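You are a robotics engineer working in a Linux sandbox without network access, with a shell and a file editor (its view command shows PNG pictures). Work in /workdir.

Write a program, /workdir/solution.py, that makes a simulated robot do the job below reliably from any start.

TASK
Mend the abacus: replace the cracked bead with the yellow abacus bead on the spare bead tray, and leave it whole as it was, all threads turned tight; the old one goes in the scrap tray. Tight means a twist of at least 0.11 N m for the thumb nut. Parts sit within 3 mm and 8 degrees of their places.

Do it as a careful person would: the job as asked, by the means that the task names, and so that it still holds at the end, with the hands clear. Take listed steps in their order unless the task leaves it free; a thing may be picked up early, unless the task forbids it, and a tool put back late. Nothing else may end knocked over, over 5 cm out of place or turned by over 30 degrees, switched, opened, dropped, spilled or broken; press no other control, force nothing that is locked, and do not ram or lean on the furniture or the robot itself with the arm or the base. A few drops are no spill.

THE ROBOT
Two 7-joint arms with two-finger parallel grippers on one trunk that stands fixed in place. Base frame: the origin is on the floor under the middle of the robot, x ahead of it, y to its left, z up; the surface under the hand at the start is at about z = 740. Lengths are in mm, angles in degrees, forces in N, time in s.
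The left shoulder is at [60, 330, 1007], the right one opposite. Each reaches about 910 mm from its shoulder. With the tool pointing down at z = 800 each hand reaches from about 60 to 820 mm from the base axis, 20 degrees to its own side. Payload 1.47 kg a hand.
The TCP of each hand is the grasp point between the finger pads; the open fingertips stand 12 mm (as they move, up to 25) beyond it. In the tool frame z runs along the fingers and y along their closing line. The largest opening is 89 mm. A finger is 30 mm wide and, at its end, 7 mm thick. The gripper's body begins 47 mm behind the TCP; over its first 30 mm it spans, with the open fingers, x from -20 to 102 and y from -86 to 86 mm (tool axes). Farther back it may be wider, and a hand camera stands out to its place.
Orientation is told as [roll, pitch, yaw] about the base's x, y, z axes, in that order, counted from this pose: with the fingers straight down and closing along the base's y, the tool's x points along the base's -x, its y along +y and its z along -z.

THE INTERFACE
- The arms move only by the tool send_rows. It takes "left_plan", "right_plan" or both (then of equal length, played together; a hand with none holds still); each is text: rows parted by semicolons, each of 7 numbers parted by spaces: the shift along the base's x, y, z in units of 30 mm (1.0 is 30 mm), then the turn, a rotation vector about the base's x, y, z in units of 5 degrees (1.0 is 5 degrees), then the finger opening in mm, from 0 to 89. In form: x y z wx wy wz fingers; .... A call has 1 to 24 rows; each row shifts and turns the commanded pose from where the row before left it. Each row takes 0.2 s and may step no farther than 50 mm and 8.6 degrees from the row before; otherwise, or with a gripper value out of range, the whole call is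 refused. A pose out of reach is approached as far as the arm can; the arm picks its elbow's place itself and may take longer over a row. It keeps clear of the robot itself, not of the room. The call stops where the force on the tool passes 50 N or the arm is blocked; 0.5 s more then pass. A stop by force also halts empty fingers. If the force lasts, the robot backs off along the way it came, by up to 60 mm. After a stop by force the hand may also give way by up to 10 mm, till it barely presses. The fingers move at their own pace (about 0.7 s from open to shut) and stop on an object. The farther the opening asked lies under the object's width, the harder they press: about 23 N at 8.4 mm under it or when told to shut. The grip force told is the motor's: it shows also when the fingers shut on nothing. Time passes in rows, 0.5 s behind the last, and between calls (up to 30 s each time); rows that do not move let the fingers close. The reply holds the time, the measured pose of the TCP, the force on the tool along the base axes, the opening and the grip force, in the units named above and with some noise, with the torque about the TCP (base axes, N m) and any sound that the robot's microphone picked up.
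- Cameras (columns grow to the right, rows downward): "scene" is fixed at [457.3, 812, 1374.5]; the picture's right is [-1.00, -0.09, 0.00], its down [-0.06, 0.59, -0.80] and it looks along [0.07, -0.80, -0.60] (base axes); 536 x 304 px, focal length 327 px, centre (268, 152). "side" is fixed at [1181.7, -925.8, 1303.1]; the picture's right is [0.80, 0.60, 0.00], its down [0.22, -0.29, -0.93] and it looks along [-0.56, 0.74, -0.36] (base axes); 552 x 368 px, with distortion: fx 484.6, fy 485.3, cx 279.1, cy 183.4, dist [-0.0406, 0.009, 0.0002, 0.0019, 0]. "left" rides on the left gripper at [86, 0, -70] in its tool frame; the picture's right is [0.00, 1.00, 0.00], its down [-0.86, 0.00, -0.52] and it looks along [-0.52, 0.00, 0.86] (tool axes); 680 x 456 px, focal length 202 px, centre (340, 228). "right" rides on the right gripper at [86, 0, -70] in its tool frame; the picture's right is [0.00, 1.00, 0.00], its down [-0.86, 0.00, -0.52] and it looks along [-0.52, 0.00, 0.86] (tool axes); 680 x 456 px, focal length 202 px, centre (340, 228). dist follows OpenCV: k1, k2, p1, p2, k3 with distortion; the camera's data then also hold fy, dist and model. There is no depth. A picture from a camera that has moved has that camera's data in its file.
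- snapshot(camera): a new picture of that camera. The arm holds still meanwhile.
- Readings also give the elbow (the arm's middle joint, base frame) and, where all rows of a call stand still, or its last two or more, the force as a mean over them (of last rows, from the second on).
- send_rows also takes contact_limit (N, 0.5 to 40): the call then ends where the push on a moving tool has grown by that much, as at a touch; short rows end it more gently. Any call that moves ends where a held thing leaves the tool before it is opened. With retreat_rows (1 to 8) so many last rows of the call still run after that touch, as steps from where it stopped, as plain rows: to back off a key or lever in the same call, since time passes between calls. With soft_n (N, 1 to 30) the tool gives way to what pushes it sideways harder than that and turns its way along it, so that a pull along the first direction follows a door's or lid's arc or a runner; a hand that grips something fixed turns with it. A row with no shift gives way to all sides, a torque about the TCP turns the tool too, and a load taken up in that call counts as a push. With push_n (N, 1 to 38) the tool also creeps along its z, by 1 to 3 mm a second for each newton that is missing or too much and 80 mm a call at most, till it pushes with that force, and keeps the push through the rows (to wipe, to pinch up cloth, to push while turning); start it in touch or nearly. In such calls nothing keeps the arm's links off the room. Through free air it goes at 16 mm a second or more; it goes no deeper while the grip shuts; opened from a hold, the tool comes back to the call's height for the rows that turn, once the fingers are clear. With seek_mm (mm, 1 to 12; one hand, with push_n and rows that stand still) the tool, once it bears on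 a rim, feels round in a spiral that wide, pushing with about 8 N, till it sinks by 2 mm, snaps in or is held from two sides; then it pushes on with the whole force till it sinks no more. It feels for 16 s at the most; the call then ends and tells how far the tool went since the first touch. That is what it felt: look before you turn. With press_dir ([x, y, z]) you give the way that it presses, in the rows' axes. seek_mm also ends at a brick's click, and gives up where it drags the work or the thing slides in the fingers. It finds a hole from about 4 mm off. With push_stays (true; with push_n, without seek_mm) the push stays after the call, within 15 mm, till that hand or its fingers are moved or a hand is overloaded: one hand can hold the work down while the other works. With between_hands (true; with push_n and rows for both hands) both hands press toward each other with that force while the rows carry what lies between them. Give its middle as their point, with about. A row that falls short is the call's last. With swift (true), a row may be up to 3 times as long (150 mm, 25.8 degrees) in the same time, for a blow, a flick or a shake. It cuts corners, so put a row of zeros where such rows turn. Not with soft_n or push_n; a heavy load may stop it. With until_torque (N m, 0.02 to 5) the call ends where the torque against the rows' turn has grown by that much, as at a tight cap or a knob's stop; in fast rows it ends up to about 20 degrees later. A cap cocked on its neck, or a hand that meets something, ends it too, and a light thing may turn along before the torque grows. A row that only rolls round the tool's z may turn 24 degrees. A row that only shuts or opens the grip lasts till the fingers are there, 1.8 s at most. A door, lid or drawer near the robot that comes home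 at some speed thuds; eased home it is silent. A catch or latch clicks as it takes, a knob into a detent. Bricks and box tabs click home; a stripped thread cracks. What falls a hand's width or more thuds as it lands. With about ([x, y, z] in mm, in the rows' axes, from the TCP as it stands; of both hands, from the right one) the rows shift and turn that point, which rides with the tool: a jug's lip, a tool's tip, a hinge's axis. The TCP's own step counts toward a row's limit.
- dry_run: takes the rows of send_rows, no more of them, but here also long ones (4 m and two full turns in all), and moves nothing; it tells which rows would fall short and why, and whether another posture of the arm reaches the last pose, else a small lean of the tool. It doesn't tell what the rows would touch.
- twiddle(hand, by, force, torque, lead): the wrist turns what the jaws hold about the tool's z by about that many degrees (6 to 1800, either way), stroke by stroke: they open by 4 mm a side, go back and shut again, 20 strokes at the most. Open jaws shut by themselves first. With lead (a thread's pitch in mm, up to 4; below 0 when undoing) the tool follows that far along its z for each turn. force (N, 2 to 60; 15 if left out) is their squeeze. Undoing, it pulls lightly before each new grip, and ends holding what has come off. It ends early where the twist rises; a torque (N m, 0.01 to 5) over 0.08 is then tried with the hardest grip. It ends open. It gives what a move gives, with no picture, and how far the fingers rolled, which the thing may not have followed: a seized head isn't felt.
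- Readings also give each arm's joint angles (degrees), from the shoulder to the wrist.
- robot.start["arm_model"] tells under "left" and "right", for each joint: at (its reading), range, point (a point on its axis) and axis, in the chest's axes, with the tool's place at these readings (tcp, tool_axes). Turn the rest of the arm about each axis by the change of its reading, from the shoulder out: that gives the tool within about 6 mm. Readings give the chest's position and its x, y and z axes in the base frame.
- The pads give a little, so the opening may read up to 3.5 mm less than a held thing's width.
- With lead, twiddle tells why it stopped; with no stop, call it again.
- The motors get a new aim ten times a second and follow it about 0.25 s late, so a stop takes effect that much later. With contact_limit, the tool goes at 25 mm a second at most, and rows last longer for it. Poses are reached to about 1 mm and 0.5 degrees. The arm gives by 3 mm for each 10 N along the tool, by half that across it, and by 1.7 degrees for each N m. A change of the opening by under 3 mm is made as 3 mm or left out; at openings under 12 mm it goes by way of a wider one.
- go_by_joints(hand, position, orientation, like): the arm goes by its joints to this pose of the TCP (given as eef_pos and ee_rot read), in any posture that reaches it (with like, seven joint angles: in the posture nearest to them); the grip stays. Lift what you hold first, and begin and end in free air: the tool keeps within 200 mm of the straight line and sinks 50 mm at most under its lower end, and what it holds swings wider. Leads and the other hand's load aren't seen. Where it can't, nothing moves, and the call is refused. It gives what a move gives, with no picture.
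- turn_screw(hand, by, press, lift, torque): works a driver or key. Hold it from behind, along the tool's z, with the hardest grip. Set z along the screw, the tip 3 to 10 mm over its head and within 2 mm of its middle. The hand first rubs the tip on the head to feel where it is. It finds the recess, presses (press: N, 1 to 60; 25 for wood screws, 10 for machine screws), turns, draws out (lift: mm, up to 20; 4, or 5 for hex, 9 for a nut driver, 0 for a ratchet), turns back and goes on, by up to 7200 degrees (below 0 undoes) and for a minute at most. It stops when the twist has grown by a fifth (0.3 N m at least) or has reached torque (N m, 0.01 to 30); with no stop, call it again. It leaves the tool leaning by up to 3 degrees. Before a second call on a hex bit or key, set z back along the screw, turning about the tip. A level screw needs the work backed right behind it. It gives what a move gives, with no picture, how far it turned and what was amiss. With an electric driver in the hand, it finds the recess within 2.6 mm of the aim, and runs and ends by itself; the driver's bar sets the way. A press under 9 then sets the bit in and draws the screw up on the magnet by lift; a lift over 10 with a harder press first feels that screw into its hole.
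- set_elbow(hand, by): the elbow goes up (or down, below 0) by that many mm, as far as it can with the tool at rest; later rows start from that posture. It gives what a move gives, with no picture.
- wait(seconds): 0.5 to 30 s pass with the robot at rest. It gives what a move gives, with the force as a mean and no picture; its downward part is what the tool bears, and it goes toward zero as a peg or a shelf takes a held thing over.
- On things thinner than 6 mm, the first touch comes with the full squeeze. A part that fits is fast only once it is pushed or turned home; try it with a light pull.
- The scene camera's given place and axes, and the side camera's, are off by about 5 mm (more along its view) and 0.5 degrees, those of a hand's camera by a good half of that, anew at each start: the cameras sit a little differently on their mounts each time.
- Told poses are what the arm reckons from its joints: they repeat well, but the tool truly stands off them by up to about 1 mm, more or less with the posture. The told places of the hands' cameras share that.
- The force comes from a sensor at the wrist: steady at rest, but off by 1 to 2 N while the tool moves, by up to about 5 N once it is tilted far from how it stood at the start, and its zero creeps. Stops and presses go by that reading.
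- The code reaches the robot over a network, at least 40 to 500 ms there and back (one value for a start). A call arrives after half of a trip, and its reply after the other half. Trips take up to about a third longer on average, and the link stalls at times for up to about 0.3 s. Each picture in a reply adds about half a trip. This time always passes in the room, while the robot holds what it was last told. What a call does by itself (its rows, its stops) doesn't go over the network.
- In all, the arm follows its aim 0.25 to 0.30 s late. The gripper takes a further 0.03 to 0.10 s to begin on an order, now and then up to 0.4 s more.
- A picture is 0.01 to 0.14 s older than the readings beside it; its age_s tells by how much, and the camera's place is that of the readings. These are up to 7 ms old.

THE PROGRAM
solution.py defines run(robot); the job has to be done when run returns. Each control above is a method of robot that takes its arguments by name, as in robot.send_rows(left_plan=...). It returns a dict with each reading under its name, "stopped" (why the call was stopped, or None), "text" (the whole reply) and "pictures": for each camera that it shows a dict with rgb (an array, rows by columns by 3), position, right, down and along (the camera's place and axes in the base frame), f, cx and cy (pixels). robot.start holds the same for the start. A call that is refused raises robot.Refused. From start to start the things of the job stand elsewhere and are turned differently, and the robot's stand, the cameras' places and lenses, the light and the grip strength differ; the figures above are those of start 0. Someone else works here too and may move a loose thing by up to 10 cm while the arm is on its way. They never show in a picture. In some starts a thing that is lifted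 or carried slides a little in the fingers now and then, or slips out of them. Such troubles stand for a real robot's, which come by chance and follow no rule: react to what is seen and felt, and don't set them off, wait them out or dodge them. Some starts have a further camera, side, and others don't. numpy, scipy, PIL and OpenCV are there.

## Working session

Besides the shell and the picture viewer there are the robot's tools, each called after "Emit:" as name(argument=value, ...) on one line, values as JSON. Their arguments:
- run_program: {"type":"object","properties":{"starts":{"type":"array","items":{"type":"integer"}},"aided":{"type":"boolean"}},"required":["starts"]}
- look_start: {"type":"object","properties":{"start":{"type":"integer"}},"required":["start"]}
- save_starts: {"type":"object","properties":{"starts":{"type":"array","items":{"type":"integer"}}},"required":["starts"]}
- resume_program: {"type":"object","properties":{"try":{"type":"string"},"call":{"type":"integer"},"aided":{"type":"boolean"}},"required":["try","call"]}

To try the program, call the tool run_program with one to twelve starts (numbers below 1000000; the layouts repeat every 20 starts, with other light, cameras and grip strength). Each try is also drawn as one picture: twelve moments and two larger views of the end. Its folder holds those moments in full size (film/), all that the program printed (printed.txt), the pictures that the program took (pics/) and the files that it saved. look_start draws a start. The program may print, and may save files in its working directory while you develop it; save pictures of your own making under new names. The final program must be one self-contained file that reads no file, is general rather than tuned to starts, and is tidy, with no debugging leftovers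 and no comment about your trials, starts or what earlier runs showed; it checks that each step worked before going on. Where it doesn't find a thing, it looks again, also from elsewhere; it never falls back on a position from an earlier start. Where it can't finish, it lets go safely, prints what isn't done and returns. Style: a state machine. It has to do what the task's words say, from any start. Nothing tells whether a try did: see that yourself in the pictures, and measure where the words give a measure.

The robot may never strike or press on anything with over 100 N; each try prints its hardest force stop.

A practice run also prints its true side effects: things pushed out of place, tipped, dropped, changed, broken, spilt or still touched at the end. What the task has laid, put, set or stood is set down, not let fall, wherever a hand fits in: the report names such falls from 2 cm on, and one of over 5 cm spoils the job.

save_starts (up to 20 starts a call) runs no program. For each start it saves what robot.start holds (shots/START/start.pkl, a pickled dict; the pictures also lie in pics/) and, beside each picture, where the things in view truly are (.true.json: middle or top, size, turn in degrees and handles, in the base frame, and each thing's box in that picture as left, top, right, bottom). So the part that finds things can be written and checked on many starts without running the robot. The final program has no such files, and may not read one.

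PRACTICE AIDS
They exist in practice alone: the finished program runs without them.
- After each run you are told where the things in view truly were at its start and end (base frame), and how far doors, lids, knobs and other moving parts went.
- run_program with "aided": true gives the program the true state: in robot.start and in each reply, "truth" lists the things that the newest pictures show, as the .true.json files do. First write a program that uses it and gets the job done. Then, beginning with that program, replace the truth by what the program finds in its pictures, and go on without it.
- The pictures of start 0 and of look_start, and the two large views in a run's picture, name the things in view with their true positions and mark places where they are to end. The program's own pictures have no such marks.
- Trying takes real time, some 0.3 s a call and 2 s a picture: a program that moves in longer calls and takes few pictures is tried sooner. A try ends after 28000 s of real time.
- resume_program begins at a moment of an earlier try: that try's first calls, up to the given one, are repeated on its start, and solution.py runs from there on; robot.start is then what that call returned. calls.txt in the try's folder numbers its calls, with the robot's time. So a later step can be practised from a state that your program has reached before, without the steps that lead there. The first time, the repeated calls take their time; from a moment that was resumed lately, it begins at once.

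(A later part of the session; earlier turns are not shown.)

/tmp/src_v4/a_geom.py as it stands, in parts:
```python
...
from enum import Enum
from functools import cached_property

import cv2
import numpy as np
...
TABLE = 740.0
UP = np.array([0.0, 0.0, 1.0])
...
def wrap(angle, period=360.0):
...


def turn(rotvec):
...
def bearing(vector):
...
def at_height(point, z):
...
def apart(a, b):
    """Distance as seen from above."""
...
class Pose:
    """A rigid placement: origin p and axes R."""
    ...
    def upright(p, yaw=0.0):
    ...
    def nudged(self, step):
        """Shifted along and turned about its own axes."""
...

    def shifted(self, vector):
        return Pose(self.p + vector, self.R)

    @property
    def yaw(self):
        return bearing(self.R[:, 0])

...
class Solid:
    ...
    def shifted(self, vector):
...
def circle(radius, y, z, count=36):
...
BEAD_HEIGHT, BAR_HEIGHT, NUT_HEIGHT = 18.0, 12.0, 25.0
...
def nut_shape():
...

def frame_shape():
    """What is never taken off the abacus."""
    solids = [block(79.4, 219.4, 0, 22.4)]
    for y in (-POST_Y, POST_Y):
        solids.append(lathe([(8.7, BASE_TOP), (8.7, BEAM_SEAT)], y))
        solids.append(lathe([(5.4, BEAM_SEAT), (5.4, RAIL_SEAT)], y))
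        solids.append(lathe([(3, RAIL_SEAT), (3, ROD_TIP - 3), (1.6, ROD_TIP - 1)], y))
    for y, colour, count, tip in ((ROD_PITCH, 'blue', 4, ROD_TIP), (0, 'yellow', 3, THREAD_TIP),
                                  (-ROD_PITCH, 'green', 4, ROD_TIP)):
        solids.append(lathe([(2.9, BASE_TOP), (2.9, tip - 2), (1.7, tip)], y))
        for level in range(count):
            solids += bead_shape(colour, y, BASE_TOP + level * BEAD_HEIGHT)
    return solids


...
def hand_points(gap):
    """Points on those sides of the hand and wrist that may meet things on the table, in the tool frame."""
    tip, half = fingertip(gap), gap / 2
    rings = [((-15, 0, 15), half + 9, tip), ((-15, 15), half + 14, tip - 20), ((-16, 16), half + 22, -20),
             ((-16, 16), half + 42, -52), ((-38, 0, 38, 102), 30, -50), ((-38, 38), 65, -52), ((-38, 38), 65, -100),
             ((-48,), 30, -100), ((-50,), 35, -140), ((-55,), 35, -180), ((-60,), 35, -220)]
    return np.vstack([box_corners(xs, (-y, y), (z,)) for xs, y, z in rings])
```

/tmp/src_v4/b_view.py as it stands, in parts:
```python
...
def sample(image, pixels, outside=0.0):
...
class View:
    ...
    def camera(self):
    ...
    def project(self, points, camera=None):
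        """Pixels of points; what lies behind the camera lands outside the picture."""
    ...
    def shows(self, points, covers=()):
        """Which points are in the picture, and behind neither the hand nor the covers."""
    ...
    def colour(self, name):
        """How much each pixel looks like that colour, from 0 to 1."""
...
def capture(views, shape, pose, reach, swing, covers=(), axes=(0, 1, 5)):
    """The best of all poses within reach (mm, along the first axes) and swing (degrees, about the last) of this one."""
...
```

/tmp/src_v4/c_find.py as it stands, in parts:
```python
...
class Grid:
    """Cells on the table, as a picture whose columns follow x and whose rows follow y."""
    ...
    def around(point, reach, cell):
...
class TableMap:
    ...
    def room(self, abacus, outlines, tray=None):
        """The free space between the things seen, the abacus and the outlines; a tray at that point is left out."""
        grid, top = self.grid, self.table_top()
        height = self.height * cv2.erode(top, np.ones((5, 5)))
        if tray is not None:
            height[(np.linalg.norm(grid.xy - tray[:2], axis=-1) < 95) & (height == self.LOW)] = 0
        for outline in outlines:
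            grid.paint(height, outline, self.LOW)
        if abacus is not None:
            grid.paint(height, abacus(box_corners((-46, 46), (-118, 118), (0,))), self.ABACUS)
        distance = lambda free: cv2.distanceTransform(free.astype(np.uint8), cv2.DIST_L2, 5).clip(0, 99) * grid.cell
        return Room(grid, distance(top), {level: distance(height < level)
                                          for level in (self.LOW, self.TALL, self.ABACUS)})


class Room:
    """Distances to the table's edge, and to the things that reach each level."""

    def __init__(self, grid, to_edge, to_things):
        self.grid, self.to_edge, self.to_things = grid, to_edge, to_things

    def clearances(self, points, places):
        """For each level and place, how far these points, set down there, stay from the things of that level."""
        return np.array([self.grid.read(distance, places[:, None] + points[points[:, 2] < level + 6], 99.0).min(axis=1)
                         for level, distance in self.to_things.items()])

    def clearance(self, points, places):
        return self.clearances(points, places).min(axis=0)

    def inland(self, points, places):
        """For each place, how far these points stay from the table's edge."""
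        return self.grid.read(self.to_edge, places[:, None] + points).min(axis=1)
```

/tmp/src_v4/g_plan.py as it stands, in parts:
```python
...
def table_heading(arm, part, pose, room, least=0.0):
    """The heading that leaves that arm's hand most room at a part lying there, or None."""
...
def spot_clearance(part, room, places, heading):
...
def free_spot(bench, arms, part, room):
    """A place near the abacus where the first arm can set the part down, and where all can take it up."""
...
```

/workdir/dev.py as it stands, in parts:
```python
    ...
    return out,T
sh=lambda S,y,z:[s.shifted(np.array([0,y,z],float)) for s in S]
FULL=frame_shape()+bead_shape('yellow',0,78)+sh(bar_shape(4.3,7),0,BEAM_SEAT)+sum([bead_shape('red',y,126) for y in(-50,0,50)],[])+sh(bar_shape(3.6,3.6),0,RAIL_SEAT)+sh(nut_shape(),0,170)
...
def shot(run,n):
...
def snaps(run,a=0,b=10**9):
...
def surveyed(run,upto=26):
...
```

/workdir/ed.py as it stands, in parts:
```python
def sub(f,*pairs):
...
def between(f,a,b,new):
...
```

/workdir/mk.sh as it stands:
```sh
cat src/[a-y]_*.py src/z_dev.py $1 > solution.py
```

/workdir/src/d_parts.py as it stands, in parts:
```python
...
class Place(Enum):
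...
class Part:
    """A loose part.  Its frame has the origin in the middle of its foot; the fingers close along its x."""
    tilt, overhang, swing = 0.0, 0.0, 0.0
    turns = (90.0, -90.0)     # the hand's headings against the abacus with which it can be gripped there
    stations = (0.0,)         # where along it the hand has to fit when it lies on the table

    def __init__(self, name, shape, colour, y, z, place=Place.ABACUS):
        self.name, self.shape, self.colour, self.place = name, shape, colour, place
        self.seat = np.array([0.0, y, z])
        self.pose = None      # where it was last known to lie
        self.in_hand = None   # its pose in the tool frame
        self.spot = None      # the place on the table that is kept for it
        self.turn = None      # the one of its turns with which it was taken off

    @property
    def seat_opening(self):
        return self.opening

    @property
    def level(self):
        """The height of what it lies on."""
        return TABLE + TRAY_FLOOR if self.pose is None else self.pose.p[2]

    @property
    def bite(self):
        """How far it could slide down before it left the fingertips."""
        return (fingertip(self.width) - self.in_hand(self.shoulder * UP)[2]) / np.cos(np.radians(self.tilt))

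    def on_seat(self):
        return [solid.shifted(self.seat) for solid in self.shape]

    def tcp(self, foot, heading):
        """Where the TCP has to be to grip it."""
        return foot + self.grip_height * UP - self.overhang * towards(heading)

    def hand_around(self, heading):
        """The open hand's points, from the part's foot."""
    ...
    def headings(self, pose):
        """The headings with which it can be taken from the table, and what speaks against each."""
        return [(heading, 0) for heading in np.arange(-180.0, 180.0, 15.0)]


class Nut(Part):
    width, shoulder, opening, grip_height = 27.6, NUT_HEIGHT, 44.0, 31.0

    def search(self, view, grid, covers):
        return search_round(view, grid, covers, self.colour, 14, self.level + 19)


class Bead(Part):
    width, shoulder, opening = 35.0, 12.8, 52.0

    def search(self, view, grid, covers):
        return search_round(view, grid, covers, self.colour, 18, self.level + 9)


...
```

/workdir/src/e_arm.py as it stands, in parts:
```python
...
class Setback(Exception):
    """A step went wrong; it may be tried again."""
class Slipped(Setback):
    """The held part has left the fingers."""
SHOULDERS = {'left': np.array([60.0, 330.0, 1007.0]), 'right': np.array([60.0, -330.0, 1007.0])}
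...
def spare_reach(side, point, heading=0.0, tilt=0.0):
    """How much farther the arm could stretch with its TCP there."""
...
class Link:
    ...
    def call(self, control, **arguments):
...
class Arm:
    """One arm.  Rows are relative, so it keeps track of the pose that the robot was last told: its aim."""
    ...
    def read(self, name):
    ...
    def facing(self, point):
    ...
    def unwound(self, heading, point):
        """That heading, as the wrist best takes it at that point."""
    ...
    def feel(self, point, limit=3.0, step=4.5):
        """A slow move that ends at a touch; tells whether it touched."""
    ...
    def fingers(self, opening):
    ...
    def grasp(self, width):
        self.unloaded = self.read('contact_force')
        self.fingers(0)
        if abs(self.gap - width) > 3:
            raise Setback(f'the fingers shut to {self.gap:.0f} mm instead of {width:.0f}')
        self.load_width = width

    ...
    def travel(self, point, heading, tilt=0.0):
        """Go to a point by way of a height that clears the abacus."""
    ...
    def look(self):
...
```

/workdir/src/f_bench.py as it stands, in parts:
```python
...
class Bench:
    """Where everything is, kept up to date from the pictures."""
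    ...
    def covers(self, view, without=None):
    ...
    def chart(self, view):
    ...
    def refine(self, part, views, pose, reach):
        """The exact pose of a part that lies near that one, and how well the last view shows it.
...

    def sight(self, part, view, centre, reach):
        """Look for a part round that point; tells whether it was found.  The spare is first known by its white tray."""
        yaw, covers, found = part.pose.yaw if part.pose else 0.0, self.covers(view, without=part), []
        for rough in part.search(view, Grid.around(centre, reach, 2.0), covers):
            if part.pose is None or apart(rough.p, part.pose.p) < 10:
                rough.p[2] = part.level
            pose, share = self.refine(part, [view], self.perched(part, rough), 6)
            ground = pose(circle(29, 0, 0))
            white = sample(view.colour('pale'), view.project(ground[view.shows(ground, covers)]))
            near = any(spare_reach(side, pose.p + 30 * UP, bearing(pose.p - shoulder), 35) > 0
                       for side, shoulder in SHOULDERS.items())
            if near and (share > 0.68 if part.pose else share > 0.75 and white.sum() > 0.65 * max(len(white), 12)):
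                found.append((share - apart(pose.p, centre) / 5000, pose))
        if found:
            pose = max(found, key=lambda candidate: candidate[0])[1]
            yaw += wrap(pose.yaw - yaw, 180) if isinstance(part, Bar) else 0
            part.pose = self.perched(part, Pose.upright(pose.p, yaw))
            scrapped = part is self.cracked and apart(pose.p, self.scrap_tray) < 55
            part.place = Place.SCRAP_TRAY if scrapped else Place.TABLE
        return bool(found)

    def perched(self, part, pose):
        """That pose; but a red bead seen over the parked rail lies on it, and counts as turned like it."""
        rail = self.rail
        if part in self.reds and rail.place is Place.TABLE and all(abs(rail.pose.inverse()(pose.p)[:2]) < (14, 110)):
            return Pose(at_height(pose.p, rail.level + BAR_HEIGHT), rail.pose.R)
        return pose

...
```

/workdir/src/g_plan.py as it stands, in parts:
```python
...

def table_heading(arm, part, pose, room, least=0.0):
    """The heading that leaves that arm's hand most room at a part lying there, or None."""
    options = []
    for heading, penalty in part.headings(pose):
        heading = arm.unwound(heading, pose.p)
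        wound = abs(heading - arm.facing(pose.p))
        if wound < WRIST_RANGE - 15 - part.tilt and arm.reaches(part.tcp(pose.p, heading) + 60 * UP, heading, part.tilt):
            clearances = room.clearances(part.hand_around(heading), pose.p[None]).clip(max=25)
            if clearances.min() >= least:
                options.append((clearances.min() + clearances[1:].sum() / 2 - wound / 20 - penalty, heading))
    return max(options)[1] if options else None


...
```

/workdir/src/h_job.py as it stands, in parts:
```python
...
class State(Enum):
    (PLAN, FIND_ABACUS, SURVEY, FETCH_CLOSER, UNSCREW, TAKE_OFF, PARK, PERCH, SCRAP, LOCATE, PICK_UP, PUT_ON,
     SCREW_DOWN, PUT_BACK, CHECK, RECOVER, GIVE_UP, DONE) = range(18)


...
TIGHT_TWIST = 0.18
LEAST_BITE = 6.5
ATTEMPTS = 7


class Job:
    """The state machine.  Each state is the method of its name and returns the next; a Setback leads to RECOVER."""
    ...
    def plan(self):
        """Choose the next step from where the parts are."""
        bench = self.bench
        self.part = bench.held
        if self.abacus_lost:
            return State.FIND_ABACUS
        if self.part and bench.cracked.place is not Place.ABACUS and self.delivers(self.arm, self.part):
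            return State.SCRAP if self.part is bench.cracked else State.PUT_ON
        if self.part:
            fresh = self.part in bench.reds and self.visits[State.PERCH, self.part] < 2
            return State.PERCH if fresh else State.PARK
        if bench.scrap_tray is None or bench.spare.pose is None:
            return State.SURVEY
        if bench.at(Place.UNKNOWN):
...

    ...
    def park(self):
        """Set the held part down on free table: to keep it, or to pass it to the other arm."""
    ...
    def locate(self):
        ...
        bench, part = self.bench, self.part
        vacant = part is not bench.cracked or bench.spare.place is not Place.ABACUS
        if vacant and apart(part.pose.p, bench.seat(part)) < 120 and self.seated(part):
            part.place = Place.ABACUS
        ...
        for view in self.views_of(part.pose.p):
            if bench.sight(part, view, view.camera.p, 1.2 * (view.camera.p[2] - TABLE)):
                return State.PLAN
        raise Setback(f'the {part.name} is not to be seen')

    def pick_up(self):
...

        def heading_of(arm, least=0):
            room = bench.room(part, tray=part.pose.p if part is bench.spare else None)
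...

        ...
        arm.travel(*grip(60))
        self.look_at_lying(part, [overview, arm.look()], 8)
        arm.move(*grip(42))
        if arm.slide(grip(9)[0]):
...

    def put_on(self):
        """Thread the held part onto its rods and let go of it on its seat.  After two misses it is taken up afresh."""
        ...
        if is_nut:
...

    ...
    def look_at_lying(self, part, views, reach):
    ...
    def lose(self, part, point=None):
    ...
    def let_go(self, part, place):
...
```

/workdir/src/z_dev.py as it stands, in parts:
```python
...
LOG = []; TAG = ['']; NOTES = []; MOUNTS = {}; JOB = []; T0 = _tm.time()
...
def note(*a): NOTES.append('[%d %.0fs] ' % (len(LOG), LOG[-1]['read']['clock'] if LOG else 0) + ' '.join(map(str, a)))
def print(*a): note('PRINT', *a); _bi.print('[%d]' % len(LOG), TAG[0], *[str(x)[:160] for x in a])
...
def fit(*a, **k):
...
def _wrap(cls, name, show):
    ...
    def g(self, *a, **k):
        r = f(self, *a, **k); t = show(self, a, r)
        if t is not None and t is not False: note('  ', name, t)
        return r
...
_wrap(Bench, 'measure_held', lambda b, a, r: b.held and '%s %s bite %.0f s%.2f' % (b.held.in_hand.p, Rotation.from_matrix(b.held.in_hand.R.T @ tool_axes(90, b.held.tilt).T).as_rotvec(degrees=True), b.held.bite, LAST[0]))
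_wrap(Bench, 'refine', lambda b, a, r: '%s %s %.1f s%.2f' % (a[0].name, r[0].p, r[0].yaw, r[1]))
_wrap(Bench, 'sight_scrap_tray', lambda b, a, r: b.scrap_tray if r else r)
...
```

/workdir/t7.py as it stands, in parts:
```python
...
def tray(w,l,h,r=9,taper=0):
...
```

View /workdir/v/a.png

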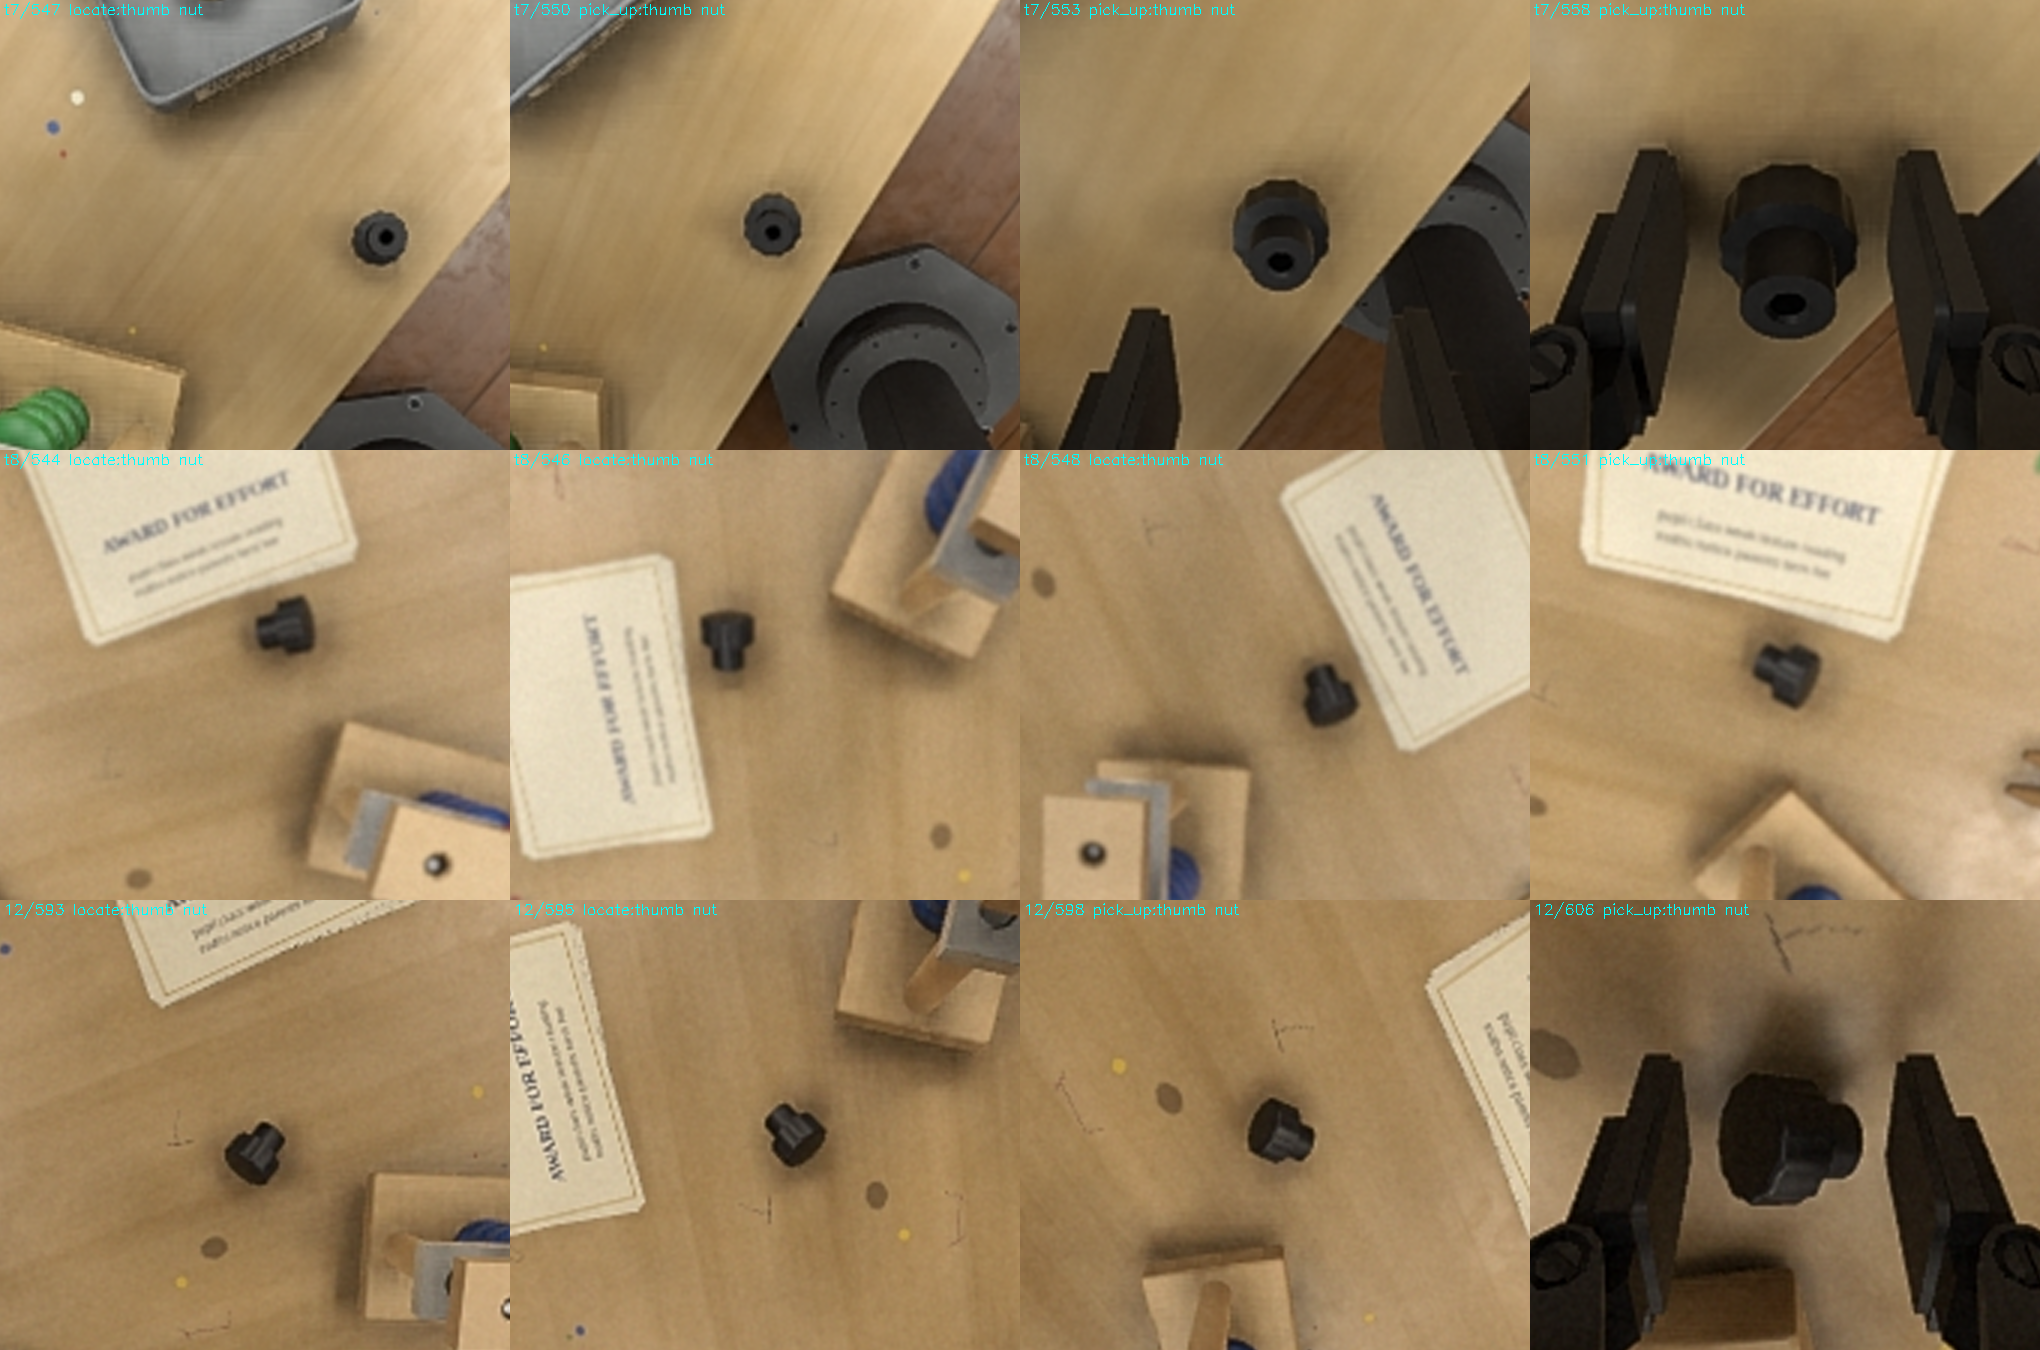

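```bash
cd /workdir && cp -r src /tmp/src_v4b && cat > /tmp/e.py <<'EOF'
from ed import *
sub('e_arm.py', "        if abs(self.gap - width) > 3:", "        if not -3 < self.gap - width < 1.6:")
sub('c_find.py', '''        return Room(grid, distance(top), {level: distance(height < level)
                                          for level in (self.LOW, self.TALL, self.ABACUS)})''',
'''        return Room(grid, distance(top), {level: distance(height < level) - distance(height >= level)
                                          for level in (self.LOW, self.TALL, self.ABACUS)})''',
'''    """Distances to the table's edge, and to the things that reach each level."""''',
'''    """Distances to the table's edge, and to the things that reach each level; within a thing they are negative."""''')
sub('g_plan.py', "def table_heading(arm, part, pose, room, least=0.0):", "def table_heading(arm, part, pose, room, least=-np.inf):")
sub('h_job.py', "        def heading_of(arm, least=0):", "        def heading_of(arm, least=-np.inf):")
sub('a_geom.py', '''    def shifted(self, vector):
        moved = copy(self)
        moved.corners, moved.lines = self.corners + vector, [line + vector for line in self.lines]
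        moved.planes = self.planes - np.outer(self.planes[:, :3] @ vector, [0, 0, 0, 1])
        return moved
''', '''    def moved(self, pose):
        solid, normals = copy(self), self.planes[:, :3] @ pose.R.T
        solid.corners, solid.lines = pose(self.corners), [pose(line) for line in self.lines]
        solid.planes = np.column_stack([normals, self.planes[:, 3] - normals @ pose.p])
        return solid
''')
sub('d_parts.py', "solid.shifted(self.seat)", "solid.moved(Pose(self.seat))")
EOF
python3 /tmp/e.py && sed -i 's/s.shifted(np.array(\[0,y,z\],float))/s.moved(Pose([0,y,z]))/' dev.py && cat > t25.py <<'EOF'
from dev import *
class FA:
    side='left'; facing=Arm.facing; unwound=Arm.unwound; reaches=Arm.reaches
b,vs=surveyed('022_start11'); 
b0=Bench()
for n in snaps('022_start11',8,22):
    v,bb=shot('022_start11',n); 
    if bb.abacus is not None: v.mount=shot('022_start11',430)[0].mount; bb.map=b0.map; bb.chart(v)
v,b=shot('022_start11',430); b.map=b0.map; b.chart(v); p=b.reds[0]; room=b.room(p)
print(p.pose.p,b.rail.pose.yaw)
for h in np.arange(-180,180,15): print(h,room.clearances(p.hand_around(h),p.pose.p[None]).clip(max=25).ravel())
print(table_heading(FA(),p,p.pose,room))
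EOF
python3 t25.py
cat > t26.py <<'EOF'
from dev import *
def leaning(shape, middle, lean):
    pose = Pose(np.zeros(3), turn([-lean, 0, 0])) * Pose(-middle * UP)
    lowest = min(pose(solid.corners)[:, 2].min() for solid in shape)
    return [solid.moved(pose.shifted(-lowest * UP)) for solid in shape]
def overlap(view, shape, pose, colour):
    mask = np.zeros(view.rgb.shape[:2], np.uint8)
    for solid in shape:
        cv2.fillConvexPoly(mask, cv2.convexHull(np.rint(16 * view.project(pose(solid.corners))).astype(np.int32)), 255, cv2.LINE_AA, 4)
    near = cv2.dilate(mask, np.ones((9, 9))) > 0
    model, seen = mask[near] / 255, view.colour(colour)[near]
    return np.minimum(model, seen).sum() / max(np.maximum(model, seen).sum(), 1)
S={l:leaning(nut_shape(),19,l) for l in (0,68,90,180)}
def cls(run,n):
    v,b=shot(run,n); p=b.nut; cov=b.covers(v,without=p); t=time.time()
    R=[r for r in p.search(v,Grid.around(p.pose.p,60,2.0),cov)]
    if not R: print(run,n,'no blob'); return
    out=[]
    for l,s in S.items():
        best=(0,0,None)
        for y in (np.arange(0,360,45) if l%180 else [0]):
            sw=22 if l%180 else 0
            q=capture([v],s,Pose.upright(R[0].p,y),6,sw,cov); q,sh=fit([v],s,q,(3,3,.5,0,0,sw),cov); o=overlap(v,s,q,'black')
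            if sh+o>best[0]+best[1]: best=(sh,o,q)
        out.append('%d: s%.2f o%.2f y%4.0f'%(l,best[0],best[1],best[2].yaw))
    print(run[4:],n,'d%.0f'%np.linalg.norm(v.camera.p-R[0].p),' | '.join(out),'%.1fs'%(time.time()-t))
for run,a,b in (('022_start7',520,558),('022_start8',530,562),('022_start12',566,606),('022_start6',519,570)):
    for n in snaps(run,a,b): 
        if shot(run,n)[1].nut.place is not Place.HAND: cls(run,n)
EOF
python3 t26.py
```

```text
[ 514.34 -166.38  739.99] -135.28777918725947
-180 [-27.39  25.    25.  ]
-165 [-21.62  25.    25.  ]
-150 [-13.57  25.    25.  ]
-135 [-5.98 25.   25.  ]
-120 [-7.12 25.   25.  ]
-105 [-17.  25.  25.]
-90 [-26.7  25.   25. ]
-75 [-30.81  25.    25.  ]
-60 [-31.18  25.    25.  ]
-45 [-28.54  25.    25.  ]
-30 [-31.1  25.   25. ]
-15 [-30.66  25.    25.  ]
0 [-27.39  25.    25.  ]
15 [-21.62  25.    25.  ]
30 [-13.57  25.    25.  ]
45 [-5.98 25.   25.  ]
60 [-7.12 25.   25.  ]
75 [-17.  25.  25.]
90 [-26.7  25.   25. ]
105 [-30.81  25.    25.  ]
120 [-31.18  25.    25.  ]
135 [-28.54  25.    25.  ]
150 [-31.1  25.   25. ]
165 [-30.66  25.    25.  ]
-135.0
start7 526 d343 0: s1.00 o0.86 y   0 | 68: s0.56 o0.71 y  -1 | 90: s0.64 o0.78 y-132 | 180: s0.72 o0.88 y   0 0.2s
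start7 529 d325 0: s1.00 o0.82 y   0 | 68: s0.73 o0.76 y-139 | 90: s0.62 o0.75 y  -1 | 180: s0.71 o0.89 y   0 0.2s
start7 532 d187 0: s0.95 o0.80 y   0 | 68: s0.64 o0.80 y-140 | 90: s0.51 o0.77 y  12 | 180: s0.60 o0.80 y   0 0.2s
start7 537 d135 0: s0.95 o0.79 y   0 | 68: s0.75 o0.84 y-116 | 90: s0.57 o0.74 y  10 | 180: s0.39 o0.69 y   0 0.2s
start7 547 d348 0: s1.00 o0.76 y   0 | 68: s0.79 o0.68 y   4 | 90: s0.64 o0.73 y -13 | 180: s0.85 o0.81 y   0 0.2s
start7 550 d322 0: s1.00 o0.73 y   0 | 68: s0.81 o0.68 y-132 | 90: s0.67 o0.72 y -41 | 180: s0.82 o0.79 y   0 0.2s
start7 553 d184 0: s0.71 o0.73 y   0 | 68: s0.69 o0.74 y-144 | 90: s0.58 o0.72 y  -4 | 180: s0.90 o0.80 y   0 0.2s
start7 558 d133 0: s0.41 o0.68 y   0 | 68: s0.49 o0.69 y  38 | 90: s0.48 o0.67 y-159 | 180: s0.97 o0.73 y   0 0.2s
start8 534 d130 0: s0.99 o0.67 y   0 | 68: s0.72 o0.72 y -93 | 90: s0.54 o0.67 y -59 | 180: s0.46 o0.61 y   0 0.3s
start8 544 d344 0: s0.60 o0.75 y   0 | 68: s0.96 o0.76 y 175 | 90: s0.91 o0.81 y 178 | 180: s0.44 o0.75 y   0 0.2s
start8 546 d343 0: s0.60 o0.74 y   0 | 68: s0.96 o0.75 y 174 | 90: s0.95 o0.78 y 176 | 180: s0.50 o0.74 y   0 0.2s
start8 548 d341 0: s0.63 o0.75 y   0 | 68: s0.92 o0.75 y 175 | 90: s0.69 o0.72 y  67 | 180: s0.56 o0.70 y   0 0.2s
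start8 551 d320 0: s0.59 o0.73 y   0 | 68: s1.00 o0.76 y 174 | 90: s0.79 o0.81 y 171 | 180: s0.52 o0.65 y   0 0.2s
start8 554 d340 0: s0.68 o0.74 y   0 | 68: s0.96 o0.76 y 175 | 90: s0.76 o0.75 y -76 | 180: s0.52 o0.69 y   0 0.2s
start8 556 d340 0: s0.63 o0.73 y   0 | 68: s0.96 o0.75 y 174 | 90: s0.73 o0.81 y 174 | 180: s0.54 o0.73 y   0 0.2s
start8 558 d340 0: s0.53 o0.76 y   0 | 68: s0.92 o0.74 y 173 | 90: s0.58 o0.80 y 177 | 180: s0.69 o0.76 y   0 0.2s
start8 561 d320 0: s0.48 o0.70 y   0 | 68: s1.00 o0.74 y 172 | 90: s0.75 o0.78 y 170 | 180: s0.54 o0.60 y   0 0.2s
start12 572 d346 0: s1.00 o0.80 y   0 | 68: s0.60 o0.67 y 144 | 90: s0.65 o0.73 y-143 | 180: s0.72 o0.87 y   0 0.2s
start12 575 d326 0: s1.00 o0.73 y   0 | 68: s0.77 o0.68 y -40 | 90: s0.58 o0.70 y  88 | 180: s0.64 o0.79 y   0 0.2s
start12 578 d187 0: s0.95 o0.52 y   0 | 68: s0.76 o0.53 y -49 | 90: s0.65 o0.50 y -36 | 180: s0.73 o0.55 y   0 0.2s
start12 583 d138 0: s0.97 o0.46 y   0 | 68: s0.75 o0.49 y -75 | 90: s0.64 o0.46 y -43 | 180: s0.57 o0.41 y   0 0.2s
start12 593 d345 0: s0.83 o0.60 y   0 | 68: s0.96 o0.59 y  33 | 90: s0.71 o0.65 y 140 | 180: s0.63 o0.63 y   0 0.2s
start12 595 d346 0: s0.72 o0.61 y   0 | 68: s1.00 o0.60 y  32 | 90: s0.75 o0.65 y 143 | 180: s0.76 o0.62 y   0 0.2s
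start12 598 d326 0: s0.52 o0.58 y   0 | 68: s0.96 o0.57 y  32 | 90: s0.54 o0.64 y  36 | 180: s0.71 o0.57 y   0 0.2s
start12 601 d188 0: s0.49 o0.51 y   0 | 68: s0.95 o0.55 y  32 | 90: s0.56 o0.54 y-169 | 180: s0.53 o0.48 y   0 0.2s
start12 606 d143 0: s0.52 o0.36 y   0 | 68: s0.52 o0.36 y  15 | 90: s0.54 o0.34 y -55 | 180: s0.41 o0.24 y   0 0.2s
start6 525 d341 0: s1.00 o0.81 y   0 | 68: s0.62 o0.68 y  44 | 90: s0.62 o0.76 y -43 | 180: s0.69 o0.86 y   0 0.2s
start6 528 d322 0: s1.00 o0.82 y   0 | 68: s0.77 o0.73 y 176 | 90: s0.62 o0.75 y -48 | 180: s0.75 o0.89 y   0 0.2s
start6 531 d185 0: s0.93 o0.82 y   0 | 68: s0.67 o0.82 y-149 | 90: s0.60 o0.78 y  12 | 180: s0.63 o0.81 y   0 0.2s
start6 536 d132 0: s1.00 o0.84 y   0 | 68: s0.77 o0.82 y 159 | 90: s0.53 o0.76 y-168 | 180: s0.38 o0.75 y   0 0.2s
start6 546 d342 0: s1.00 o0.80 y   0 | 68: s0.64 o0.67 y 132 | 90: s0.67 o0.75 y -47 | 180: s0.69 o0.86 y   0 0.2s
start6 549 d323 0: s1.00 o0.81 y   0 | 68: s0.85 o0.73 y 178 | 90: s0.62 o0.75 y -47 | 180: s0.68 o0.88 y   0 0.2s
start6 552 d184 0: s0.95 o0.81 y   0 | 68: s0.67 o0.81 y-176 | 90: s0.72 o0.77 y  30 | 180: s0.61 o0.81 y   0 0.2s
start6 557 d132 0: s0.96 o0.83 y   0 | 68: s0.75 o0.82 y-131 | 90: s0.58 o0.79 y   2 | 180: s0.39 o0.74 y   0 0.2s
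start6 567 d342 0: s1.00 o0.81 y   0 | 68: s0.64 o0.68 y 132 | 90: s0.59 o0.73 y-142 | 180: s0.69 o0.86 y   0 0.2s
start6 570 d324 0: s1.00 o0.81 y   0 | 68: s0.77 o0.73 y 172 | 90: s0.62 o0.75 y -46 | 180: s0.71 o0.87 y   0 0.2s
```

```bash
cd /workdir && cat > /tmp/e.py <<'EOF'
from ed import *
sub('a_geom.py', '''def frame_shape():''', '''def toppled(shape, middle, lean):
    """The shape tipped towards +y; it rests on z = 0, with the point of its axis at height middle over the origin."""
    pose = Pose(np.zeros(3), turn([-lean, 0, 0])) * Pose(-middle * UP)
    lowest = min(pose(solid.corners)[:, 2].min() for solid in shape)
    return [solid.moved(pose.shifted(-lowest * UP)) for solid in shape]


def frame_shape():''',
 "((-55,), 35, -180), ((-60,), 35, -220)]", "((-55,), 35, -180)]\n    rings += [((-60,), 35, z) for z in (-220, -260, -300)]")
sub('d_parts.py', '''    tilt, overhang, swing = 0.0, 0.0, 0.0
''', '''    tilt, overhang = 0.0, 0.0
    leans, middle = (0,), 0.0  # how far from upright a fall may leave it, and the height of its widest piece
''',
'''    turns = (90.0, -90.0)     # the''', '''    turns = (90.0, -90.0)      # the''',
'''    stations = (0.0,)         # where''', '''    stations = (0.0,)          # where''',
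'''        self.name, self.shape, self.colour, self.place = name, shape, colour, place
''', '''        self.name, self.colour, self.place = name, colour, place
        self.shapes, self.lean = {lean: toppled(shape, self.middle, lean) for lean in self.leans}, 0
''',
'''    @property
    def seat_opening(self):''', '''    @property
    def shape(self):
        return self.shapes[self.lean]

    @property
    def on_side(self):
        return 0 < self.lean < 180

    @property
    def swing(self):
        """How far its turn about the vertical is searched."""
        return 15.0 if self.on_side else 0.0

    @property
    def seat_opening(self):''',
"for solid in self.shape]", "for solid in self.shapes[0]]",
'''        return [(heading, 0) for heading in np.arange(-180.0, 180.0, 15.0)]
''', '''        if self.on_side:
            return [(pose.yaw + 90, 0), (pose.yaw - 90, 30)]
        return [(heading, 0) for heading in np.arange(-180.0, 180.0, 15.0)]
''',
'''27.6, NUT_HEIGHT, 44.0, 31.0
''', '''27.6, NUT_HEIGHT, 44.0, 31.0
    leans, middle = (0, 68, 180), 19.0
''',
'''    width, shoulder, opening = 35.0, 12.8, 52.0
''', '''    width, shoulder, opening = 35.0, 12.8, 52.0
    leans, middle = (0, 90), BEAD_HEIGHT / 2
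''')
between('f_bench.py', "    def sight(self, part", "    def perched(", '''    def stances(self, part, view, rough, leans):
        """For each way in which the part may lie near that pose: how well the view shows it, its lean and its pose."""
        kept, options = part.lean, []
        for part.lean in leans:
            for yaw in range(0, 360, 30) if part.on_side else (0,):
                pose, share = self.refine(part, [view], rough.nudged([0, 0, 0, 0, 0, yaw]), 6)
                options.append((share - 0.08 * (part.lean != 0), part.lean, pose))
        part.lean = kept
        return options

    def sight(self, part, view, centre, reach, fallen=False):
        """Look for a part round that point; tells whether it was found.  The spare is first known by its white tray."""
        yaw, covers, found = part.pose.yaw if part.pose else 0.0, self.covers(view, without=part), []
        for rough in part.search(view, Grid.around(centre, reach, 2.0), covers):
            level = part.level if part.pose is None or apart(rough.p, part.pose.p) < 10 else TABLE
            rough = Pose.upright(at_height(rough.p, level), yaw + wrap(rough.yaw - yaw, 180) * isinstance(part, Bar))
            options = self.stances(part, view, self.perched(part, rough), part.leans if fallen else [part.lean])
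            share, lean, pose = max(options, key=itemgetter(0))
            ground = pose(circle(29, 0, 0))
            white = sample(view.colour('pale'), view.project(ground[view.shows(ground, covers)]))
            near = any(spare_reach(side, pose.p + 30 * UP, bearing(pose.p - shoulder), 35) > 0
                       for side, shoulder in SHOULDERS.items())
            if near and (share > 0.68 if part.pose else share > 0.75 and white.sum() > 0.65 * max(len(white), 12)):
                found.append((share - apart(pose.p, centre) / 5000, lean, pose))
        if found:
            _, part.lean, part.pose = max(found, key=itemgetter(0))
            scrapped = part is self.cracked and apart(part.pose.p, self.scrap_tray) < 55
            part.place = Place.SCRAP_TRAY if scrapped else Place.TABLE
        return bool(found)

''')
sub('a_geom.py', "from functools import cached_property\n", "from functools import cached_property\nfrom operator import itemgetter\n")
sub('h_job.py', '''SCRAP, LOCATE, PICK_UP, PUT_ON,
     SCREW_DOWN, PUT_BACK, CHECK, RECOVER, GIVE_UP, DONE) = range(18)''', '''SCRAP, LOCATE, PICK_UP, STAND_UP,
     PUT_ON, SCREW_DOWN, PUT_BACK, CHECK, RECOVER, GIVE_UP, DONE) = range(19)''',
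"LEAST_BITE = 6.5\n", "LEAST_BITE = 6.5\nTIPPING_TILT = 60.0\n",
'''            return State.FIND_ABACUS
''', '''            return State.FIND_ABACUS
        if self.part and self.part.lean:
            return State.STAND_UP
''',
'''        vacant = part is not bench.cracked or bench.spare.place is not Place.ABACUS
''', '''        vacant, part.lean = part is not bench.cracked or bench.spare.place is not Place.ABACUS, 0
''',
"1.2 * (view.camera.p[2] - TABLE)):\n                return State.PLAN", "1.2 * (view.camera.p[2] - TABLE), fallen=True):\n                return State.PLAN",
'''        self.look_at_lying(part, [overview, arm.look()], 8)
''', '''        close_view, lean = arm.look(), part.lean
        if self.visits[State.LOCATE, part] and bench.sight(part, close_view, part.pose.p, 45, fallen=True):
            if part.lean != lean or abs(wrap(part.pose.yaw - yaw)) > 30:
                raise Setback(f'the {part.name} lies otherwise than it seemed')
        self.look_at_lying(part, [overview, close_view], 8)
''',
'''    def put_on(self):''', '''    def stand_up(self):
        """Let go of a toppled part on the table with the hand leaning, which tips it towards upright."""
        part, arm, tipped = self.part, self.arm, copy(self.part)
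        tipped.tilt = TIPPING_TILT
        spot = free_spot(self.bench, [arm], tipped, self.bench.room(part))
        arm.travel(spot.p + 60 * UP, arm.unwound(spot.yaw + 90, spot.p), TIPPING_TILT)
        if not arm.feel(spot.p + 12 * UP, step=3.0):
            raise Setback(f'the {part.name} did not touch down')
        self.let_go(part, Place.TABLE)
        self.lose(part)
        return State.PLAN

    def put_on(self):''')
EOF
python3 /tmp/e.py && grep -n "ATTEMPTS" src/*.py && cat > t27.py <<'EOF'
from dev import *
for run,a,b in (('022_start7',520,558),('022_start8',530,552),('022_start12',566,606),('022_start6',337,440),('022_start11',421,490)):
    for n in snaps(run,a,b): 
        v,bb=shot(run,n); st,name=v.tag.split(' ',1)[1].split(':')
        p=[q for q in bb.parts if q.name==name][0]
        if p.place is Place.HAND or st not in('locate','pick_up'): continue
        t=time.time(); old=p.pose
        r=bb.sight(p,v,*((v.camera.p,1.2*(v.camera.p[2]-TABLE)) if st=='locate' else (p.pose.p,45 if v.camera.p[2]<980 else 125)),fallen=True)
        print(run[4:],n,st,name,'z%.0f'%(v.camera.p[2]),r,p.lean,p.pose.p-old.p,'%.0f %.1fs'%(wrap(p.pose.yaw-old.yaw),time.time()-t))
EOF
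python3 t27.py
```

```text
src/h_job.py:16:ATTEMPTS = 7
src/h_job.py:40:            if state is not State.PLAN and self.attempt > ATTEMPTS * (3 if state is State.RECOVER else 1):
src/h_job.py:165:        arms = [arm] + [other for other in self.arms if passing and other is not arm and self.attempt <= ATTEMPTS]
start7 526 locate thumb nut z1083 True 0 [-3.62 -2.99  0.  ] 0 0.9s
start7 529 pick_up thumb nut z1058 True 0 [-0.16 -0.76  0.  ] 0 0.2s
start7 532 pick_up thumb nut z903 True 0 [ 0.09 -0.36  0.01] 0 0.2s
start7 537 pick_up thumb nut z839 True 0 [ 0.06 -0.69  0.04] 0 0.2s
start7 547 locate thumb nut z1082 True 0 [-54.02 -33.79  -0.01] 0 0.8s
start7 550 pick_up thumb nut z1055 True 0 [-0.46 -4.43 -0.  ] 0 0.2s
start7 553 pick_up thumb nut z902 True 180 [-2.24  2.57  0.02] 0 0.3s
start7 558 pick_up thumb nut z839 True 180 [-2.88  4.88  0.08] 0 0.2s
start8 534 pick_up thumb nut z837 True 0 [-0.04  0.11  0.02] 0 0.2s
start8 544 locate thumb nut z1080 True 68 [ 19.21 -24.71  -0.  ] -124 0.6s
start8 546 locate thumb nut z1080 True 68 [ 18.5 -25.8   0. ] -130 0.5s
start8 548 locate thumb nut z1079 True 68 [ 18.36 -24.07  -0.  ] -127 0.7s
start8 551 pick_up thumb nut z1054 True 68 [ 1.87 -3.35  0.  ] -125 0.2s
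start12 572 locate thumb nut z1086 True 0 [-0.65 -0.67  0.  ] 0 0.4s
start12 575 pick_up thumb nut z1059 True 0 [ 0.39 -0.08 -0.  ] 0 0.2s
start12 578 pick_up thumb nut z905 True 0 [0.38 0.63 0.01] 0 0.2s
start12 583 pick_up thumb nut z841 False 0 [0. 0. 0.] 0 0.0s
start12 593 locate thumb nut z1085 True 68 [-14.03   8.77  -0.  ] 76 0.4s
start12 595 locate thumb nut z1085 True 68 [-15.1    8.74  -0.  ] 77 0.5s
start12 598 pick_up thumb nut z1058 True 68 [-1.71  0.53  0.  ] 75 0.2s
start12 601 pick_up thumb nut z905 True 68 [-0.96  2.15  0.01] 75 0.2s
start12 606 pick_up thumb nut z853 False 0 [0. 0. 0.] 0 0.2s
start6 343 locate third red bead z1082 True 0 [ 1.27 -4.96 11.94] -0 1.1s
start6 346 pick_up third red bead z1056 True 0 [ 0.29  0.   -0.  ] 0 0.2s
start6 349 pick_up third red bead z902 True 0 [-0.13 -0.06  0.02] 0 0.2s
start6 354 pick_up third red bead z840 True 0 [-0.31  0.39 -0.36] 0 0.2s
start6 376 pick_up second red bead z1055 True 0 [ 0.88 -1.62 -0.04] -0 0.2s
start6 379 pick_up second red bead z901 True 0 [ 0.23 -0.39  0.01] 0 0.2s
start6 384 pick_up second red bead z837 True 0 [ 0.33 -0.35  0.07] 0 0.2s
start6 406 pick_up first red bead z1055 True 0 [ 1.31 -2.12 -0.06] 0 0.2s
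start6 409 pick_up first red bead z902 True 0 [-0.28  0.06  0.01] 0 0.2s
start6 414 pick_up first red bead z840 True 0 [-0.21  0.19 -0.34] 0 0.2s
start6 424 locate first red bead z1083 True 0 [-3.05 -2.05 11.94] 0 0.8s
start6 427 pick_up first red bead z1056 True 0 [0.17 0.13 0.  ] 0 0.2s
start6 430 pick_up first red bead z903 True 0 [-0.4  -0.4   0.01] 0 0.2s
start6 435 pick_up first red bead z838 True 0 [-0.01 -0.02 -0.21] 0 0.2s
start11 427 locate first red bead z1081 True 0 [-39.68 -23.98  -0.  ] 0 0.9s
start11 430 pick_up first red bead z1058 True 0 [ 0.62 -0.75 -0.01] 0 0.3s
start11 433 pick_up first red bead z891 True 0 [0.26 0.09 0.03] 0 0.3s
start11 438 pick_up first red bead z842 True 0 [ 0.53 -0.03 -0.04] 0 0.4s
start11 460 pick_up top rail z1057 True 0 [ 1.26  1.15 -0.01] 1 0.4s
start11 463 pick_up top rail z898 False 0 [0. 0. 0.] 0 0.0s
start11 468 pick_up top rail z838 False 0 [0. 0. 0.] 0 0.0s
start11 478 locate top rail z1085 True 0 [-0.3  -0.26 -0.02] -1 2.0s
start11 481 pick_up top rail z1059 True 0 [ 0.12  0.25 -0.04] 0 0.4s
start11 484 pick_up top rail z898 False 0 [0. 0. 0.] 0 0.0s
start11 489 pick_up top rail z838 False 0 [0. 0. 0.] 0 0.0s
```

```bash
cd /workdir && cat > x3.py <<'EOF'
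_plan = Job.plan; _n = [0]; _rs = np.random.RandomState(int(_tm.time() * 1000) % 100000)
def _topple(self):
    bench, arm, nut = self.bench, self.arm, self.bench.nut
    if nut.place is Place.ABACUS or self.abacus_lost: return _plan(self)
    self.part = nut
    if nut.place is Place.UNKNOWN: return State.LOCATE
    if nut.place is Place.TABLE: return State.PICK_UP
    if nut.lean: note('LEAN', nut.lean); return State.STAND_UP
    print('upright in hand', _n[0], dict((s.name, c) for (s, p), c in self.visits.items() if s.name in ('PICK_UP', 'STAND_UP')))
    _n[0] += 1; self.visits.clear(); nut.spot = None
    if _n[0] > 4 or len(LOG) > 420: self.park(); return State.DONE
    room = bench.room(nut); t = copy(nut); t.tilt = 60.0; spot = free_spot(bench, [arm], t, room)
    for _ in range(200):
        t.tilt = _rs.choice([-35.0, 50.0]); hd = arm.facing(spot.p) + _rs.uniform(-100, 100)
        if spot_clearance(t, room, spot.p[None], hd)[0] > 8 and spare_reach(arm.side, spot.p + 60 * UP, hd, t.tilt) > 30: break
    arm.travel(spot.p + (50 if t.tilt < 0 else 40) * UP, hd, t.tilt); arm.fingers(44); self.link.call('wait', seconds=1); note('DROP', t.tilt, hd - arm.facing(spot.p))
    raise Slipped('practice drop')
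Job.plan = _topple
_wrap(Bench, 'stances', lambda b, a, r: '%s %s' % (a[2].p, {l: round(max(o[0] for o in r if o[1] == l), 2) for l in a[3]}))
_wrap(Arm, 'travel', lambda m, a, r: len(a) > 2 and a[2] == 60 and 'joints %s' % m.read('joint angles'))
EOF
sed -i "s/^_wrap(Bench, 'refine', lambda b, a, r: '%s/_wrap(Bench, 'refine', lambda b, a, r: r[1] > 0.4 + 0.45 * a[0].on_side * (a[3] == 6) and '%s/" src/z_dev.py && grep -n "'refine'" src/z_dev.py && sed -i "s/if t is not None and t is not False: note/if t is not None and t is not False and t is not np.False_: note/" src/z_dev.py && sh mk.sh x3.py && python3 -c "import solution"
```

```text
51:_wrap(Bench, 'refine', lambda b, a, r: r[1] > 0.4 + 0.45 * a[0].on_side * (a[3] == 6) and '%s %s %.1f s%.2f' % (a[0].name, r[0].p, r[0].yaw, r[1]))
```

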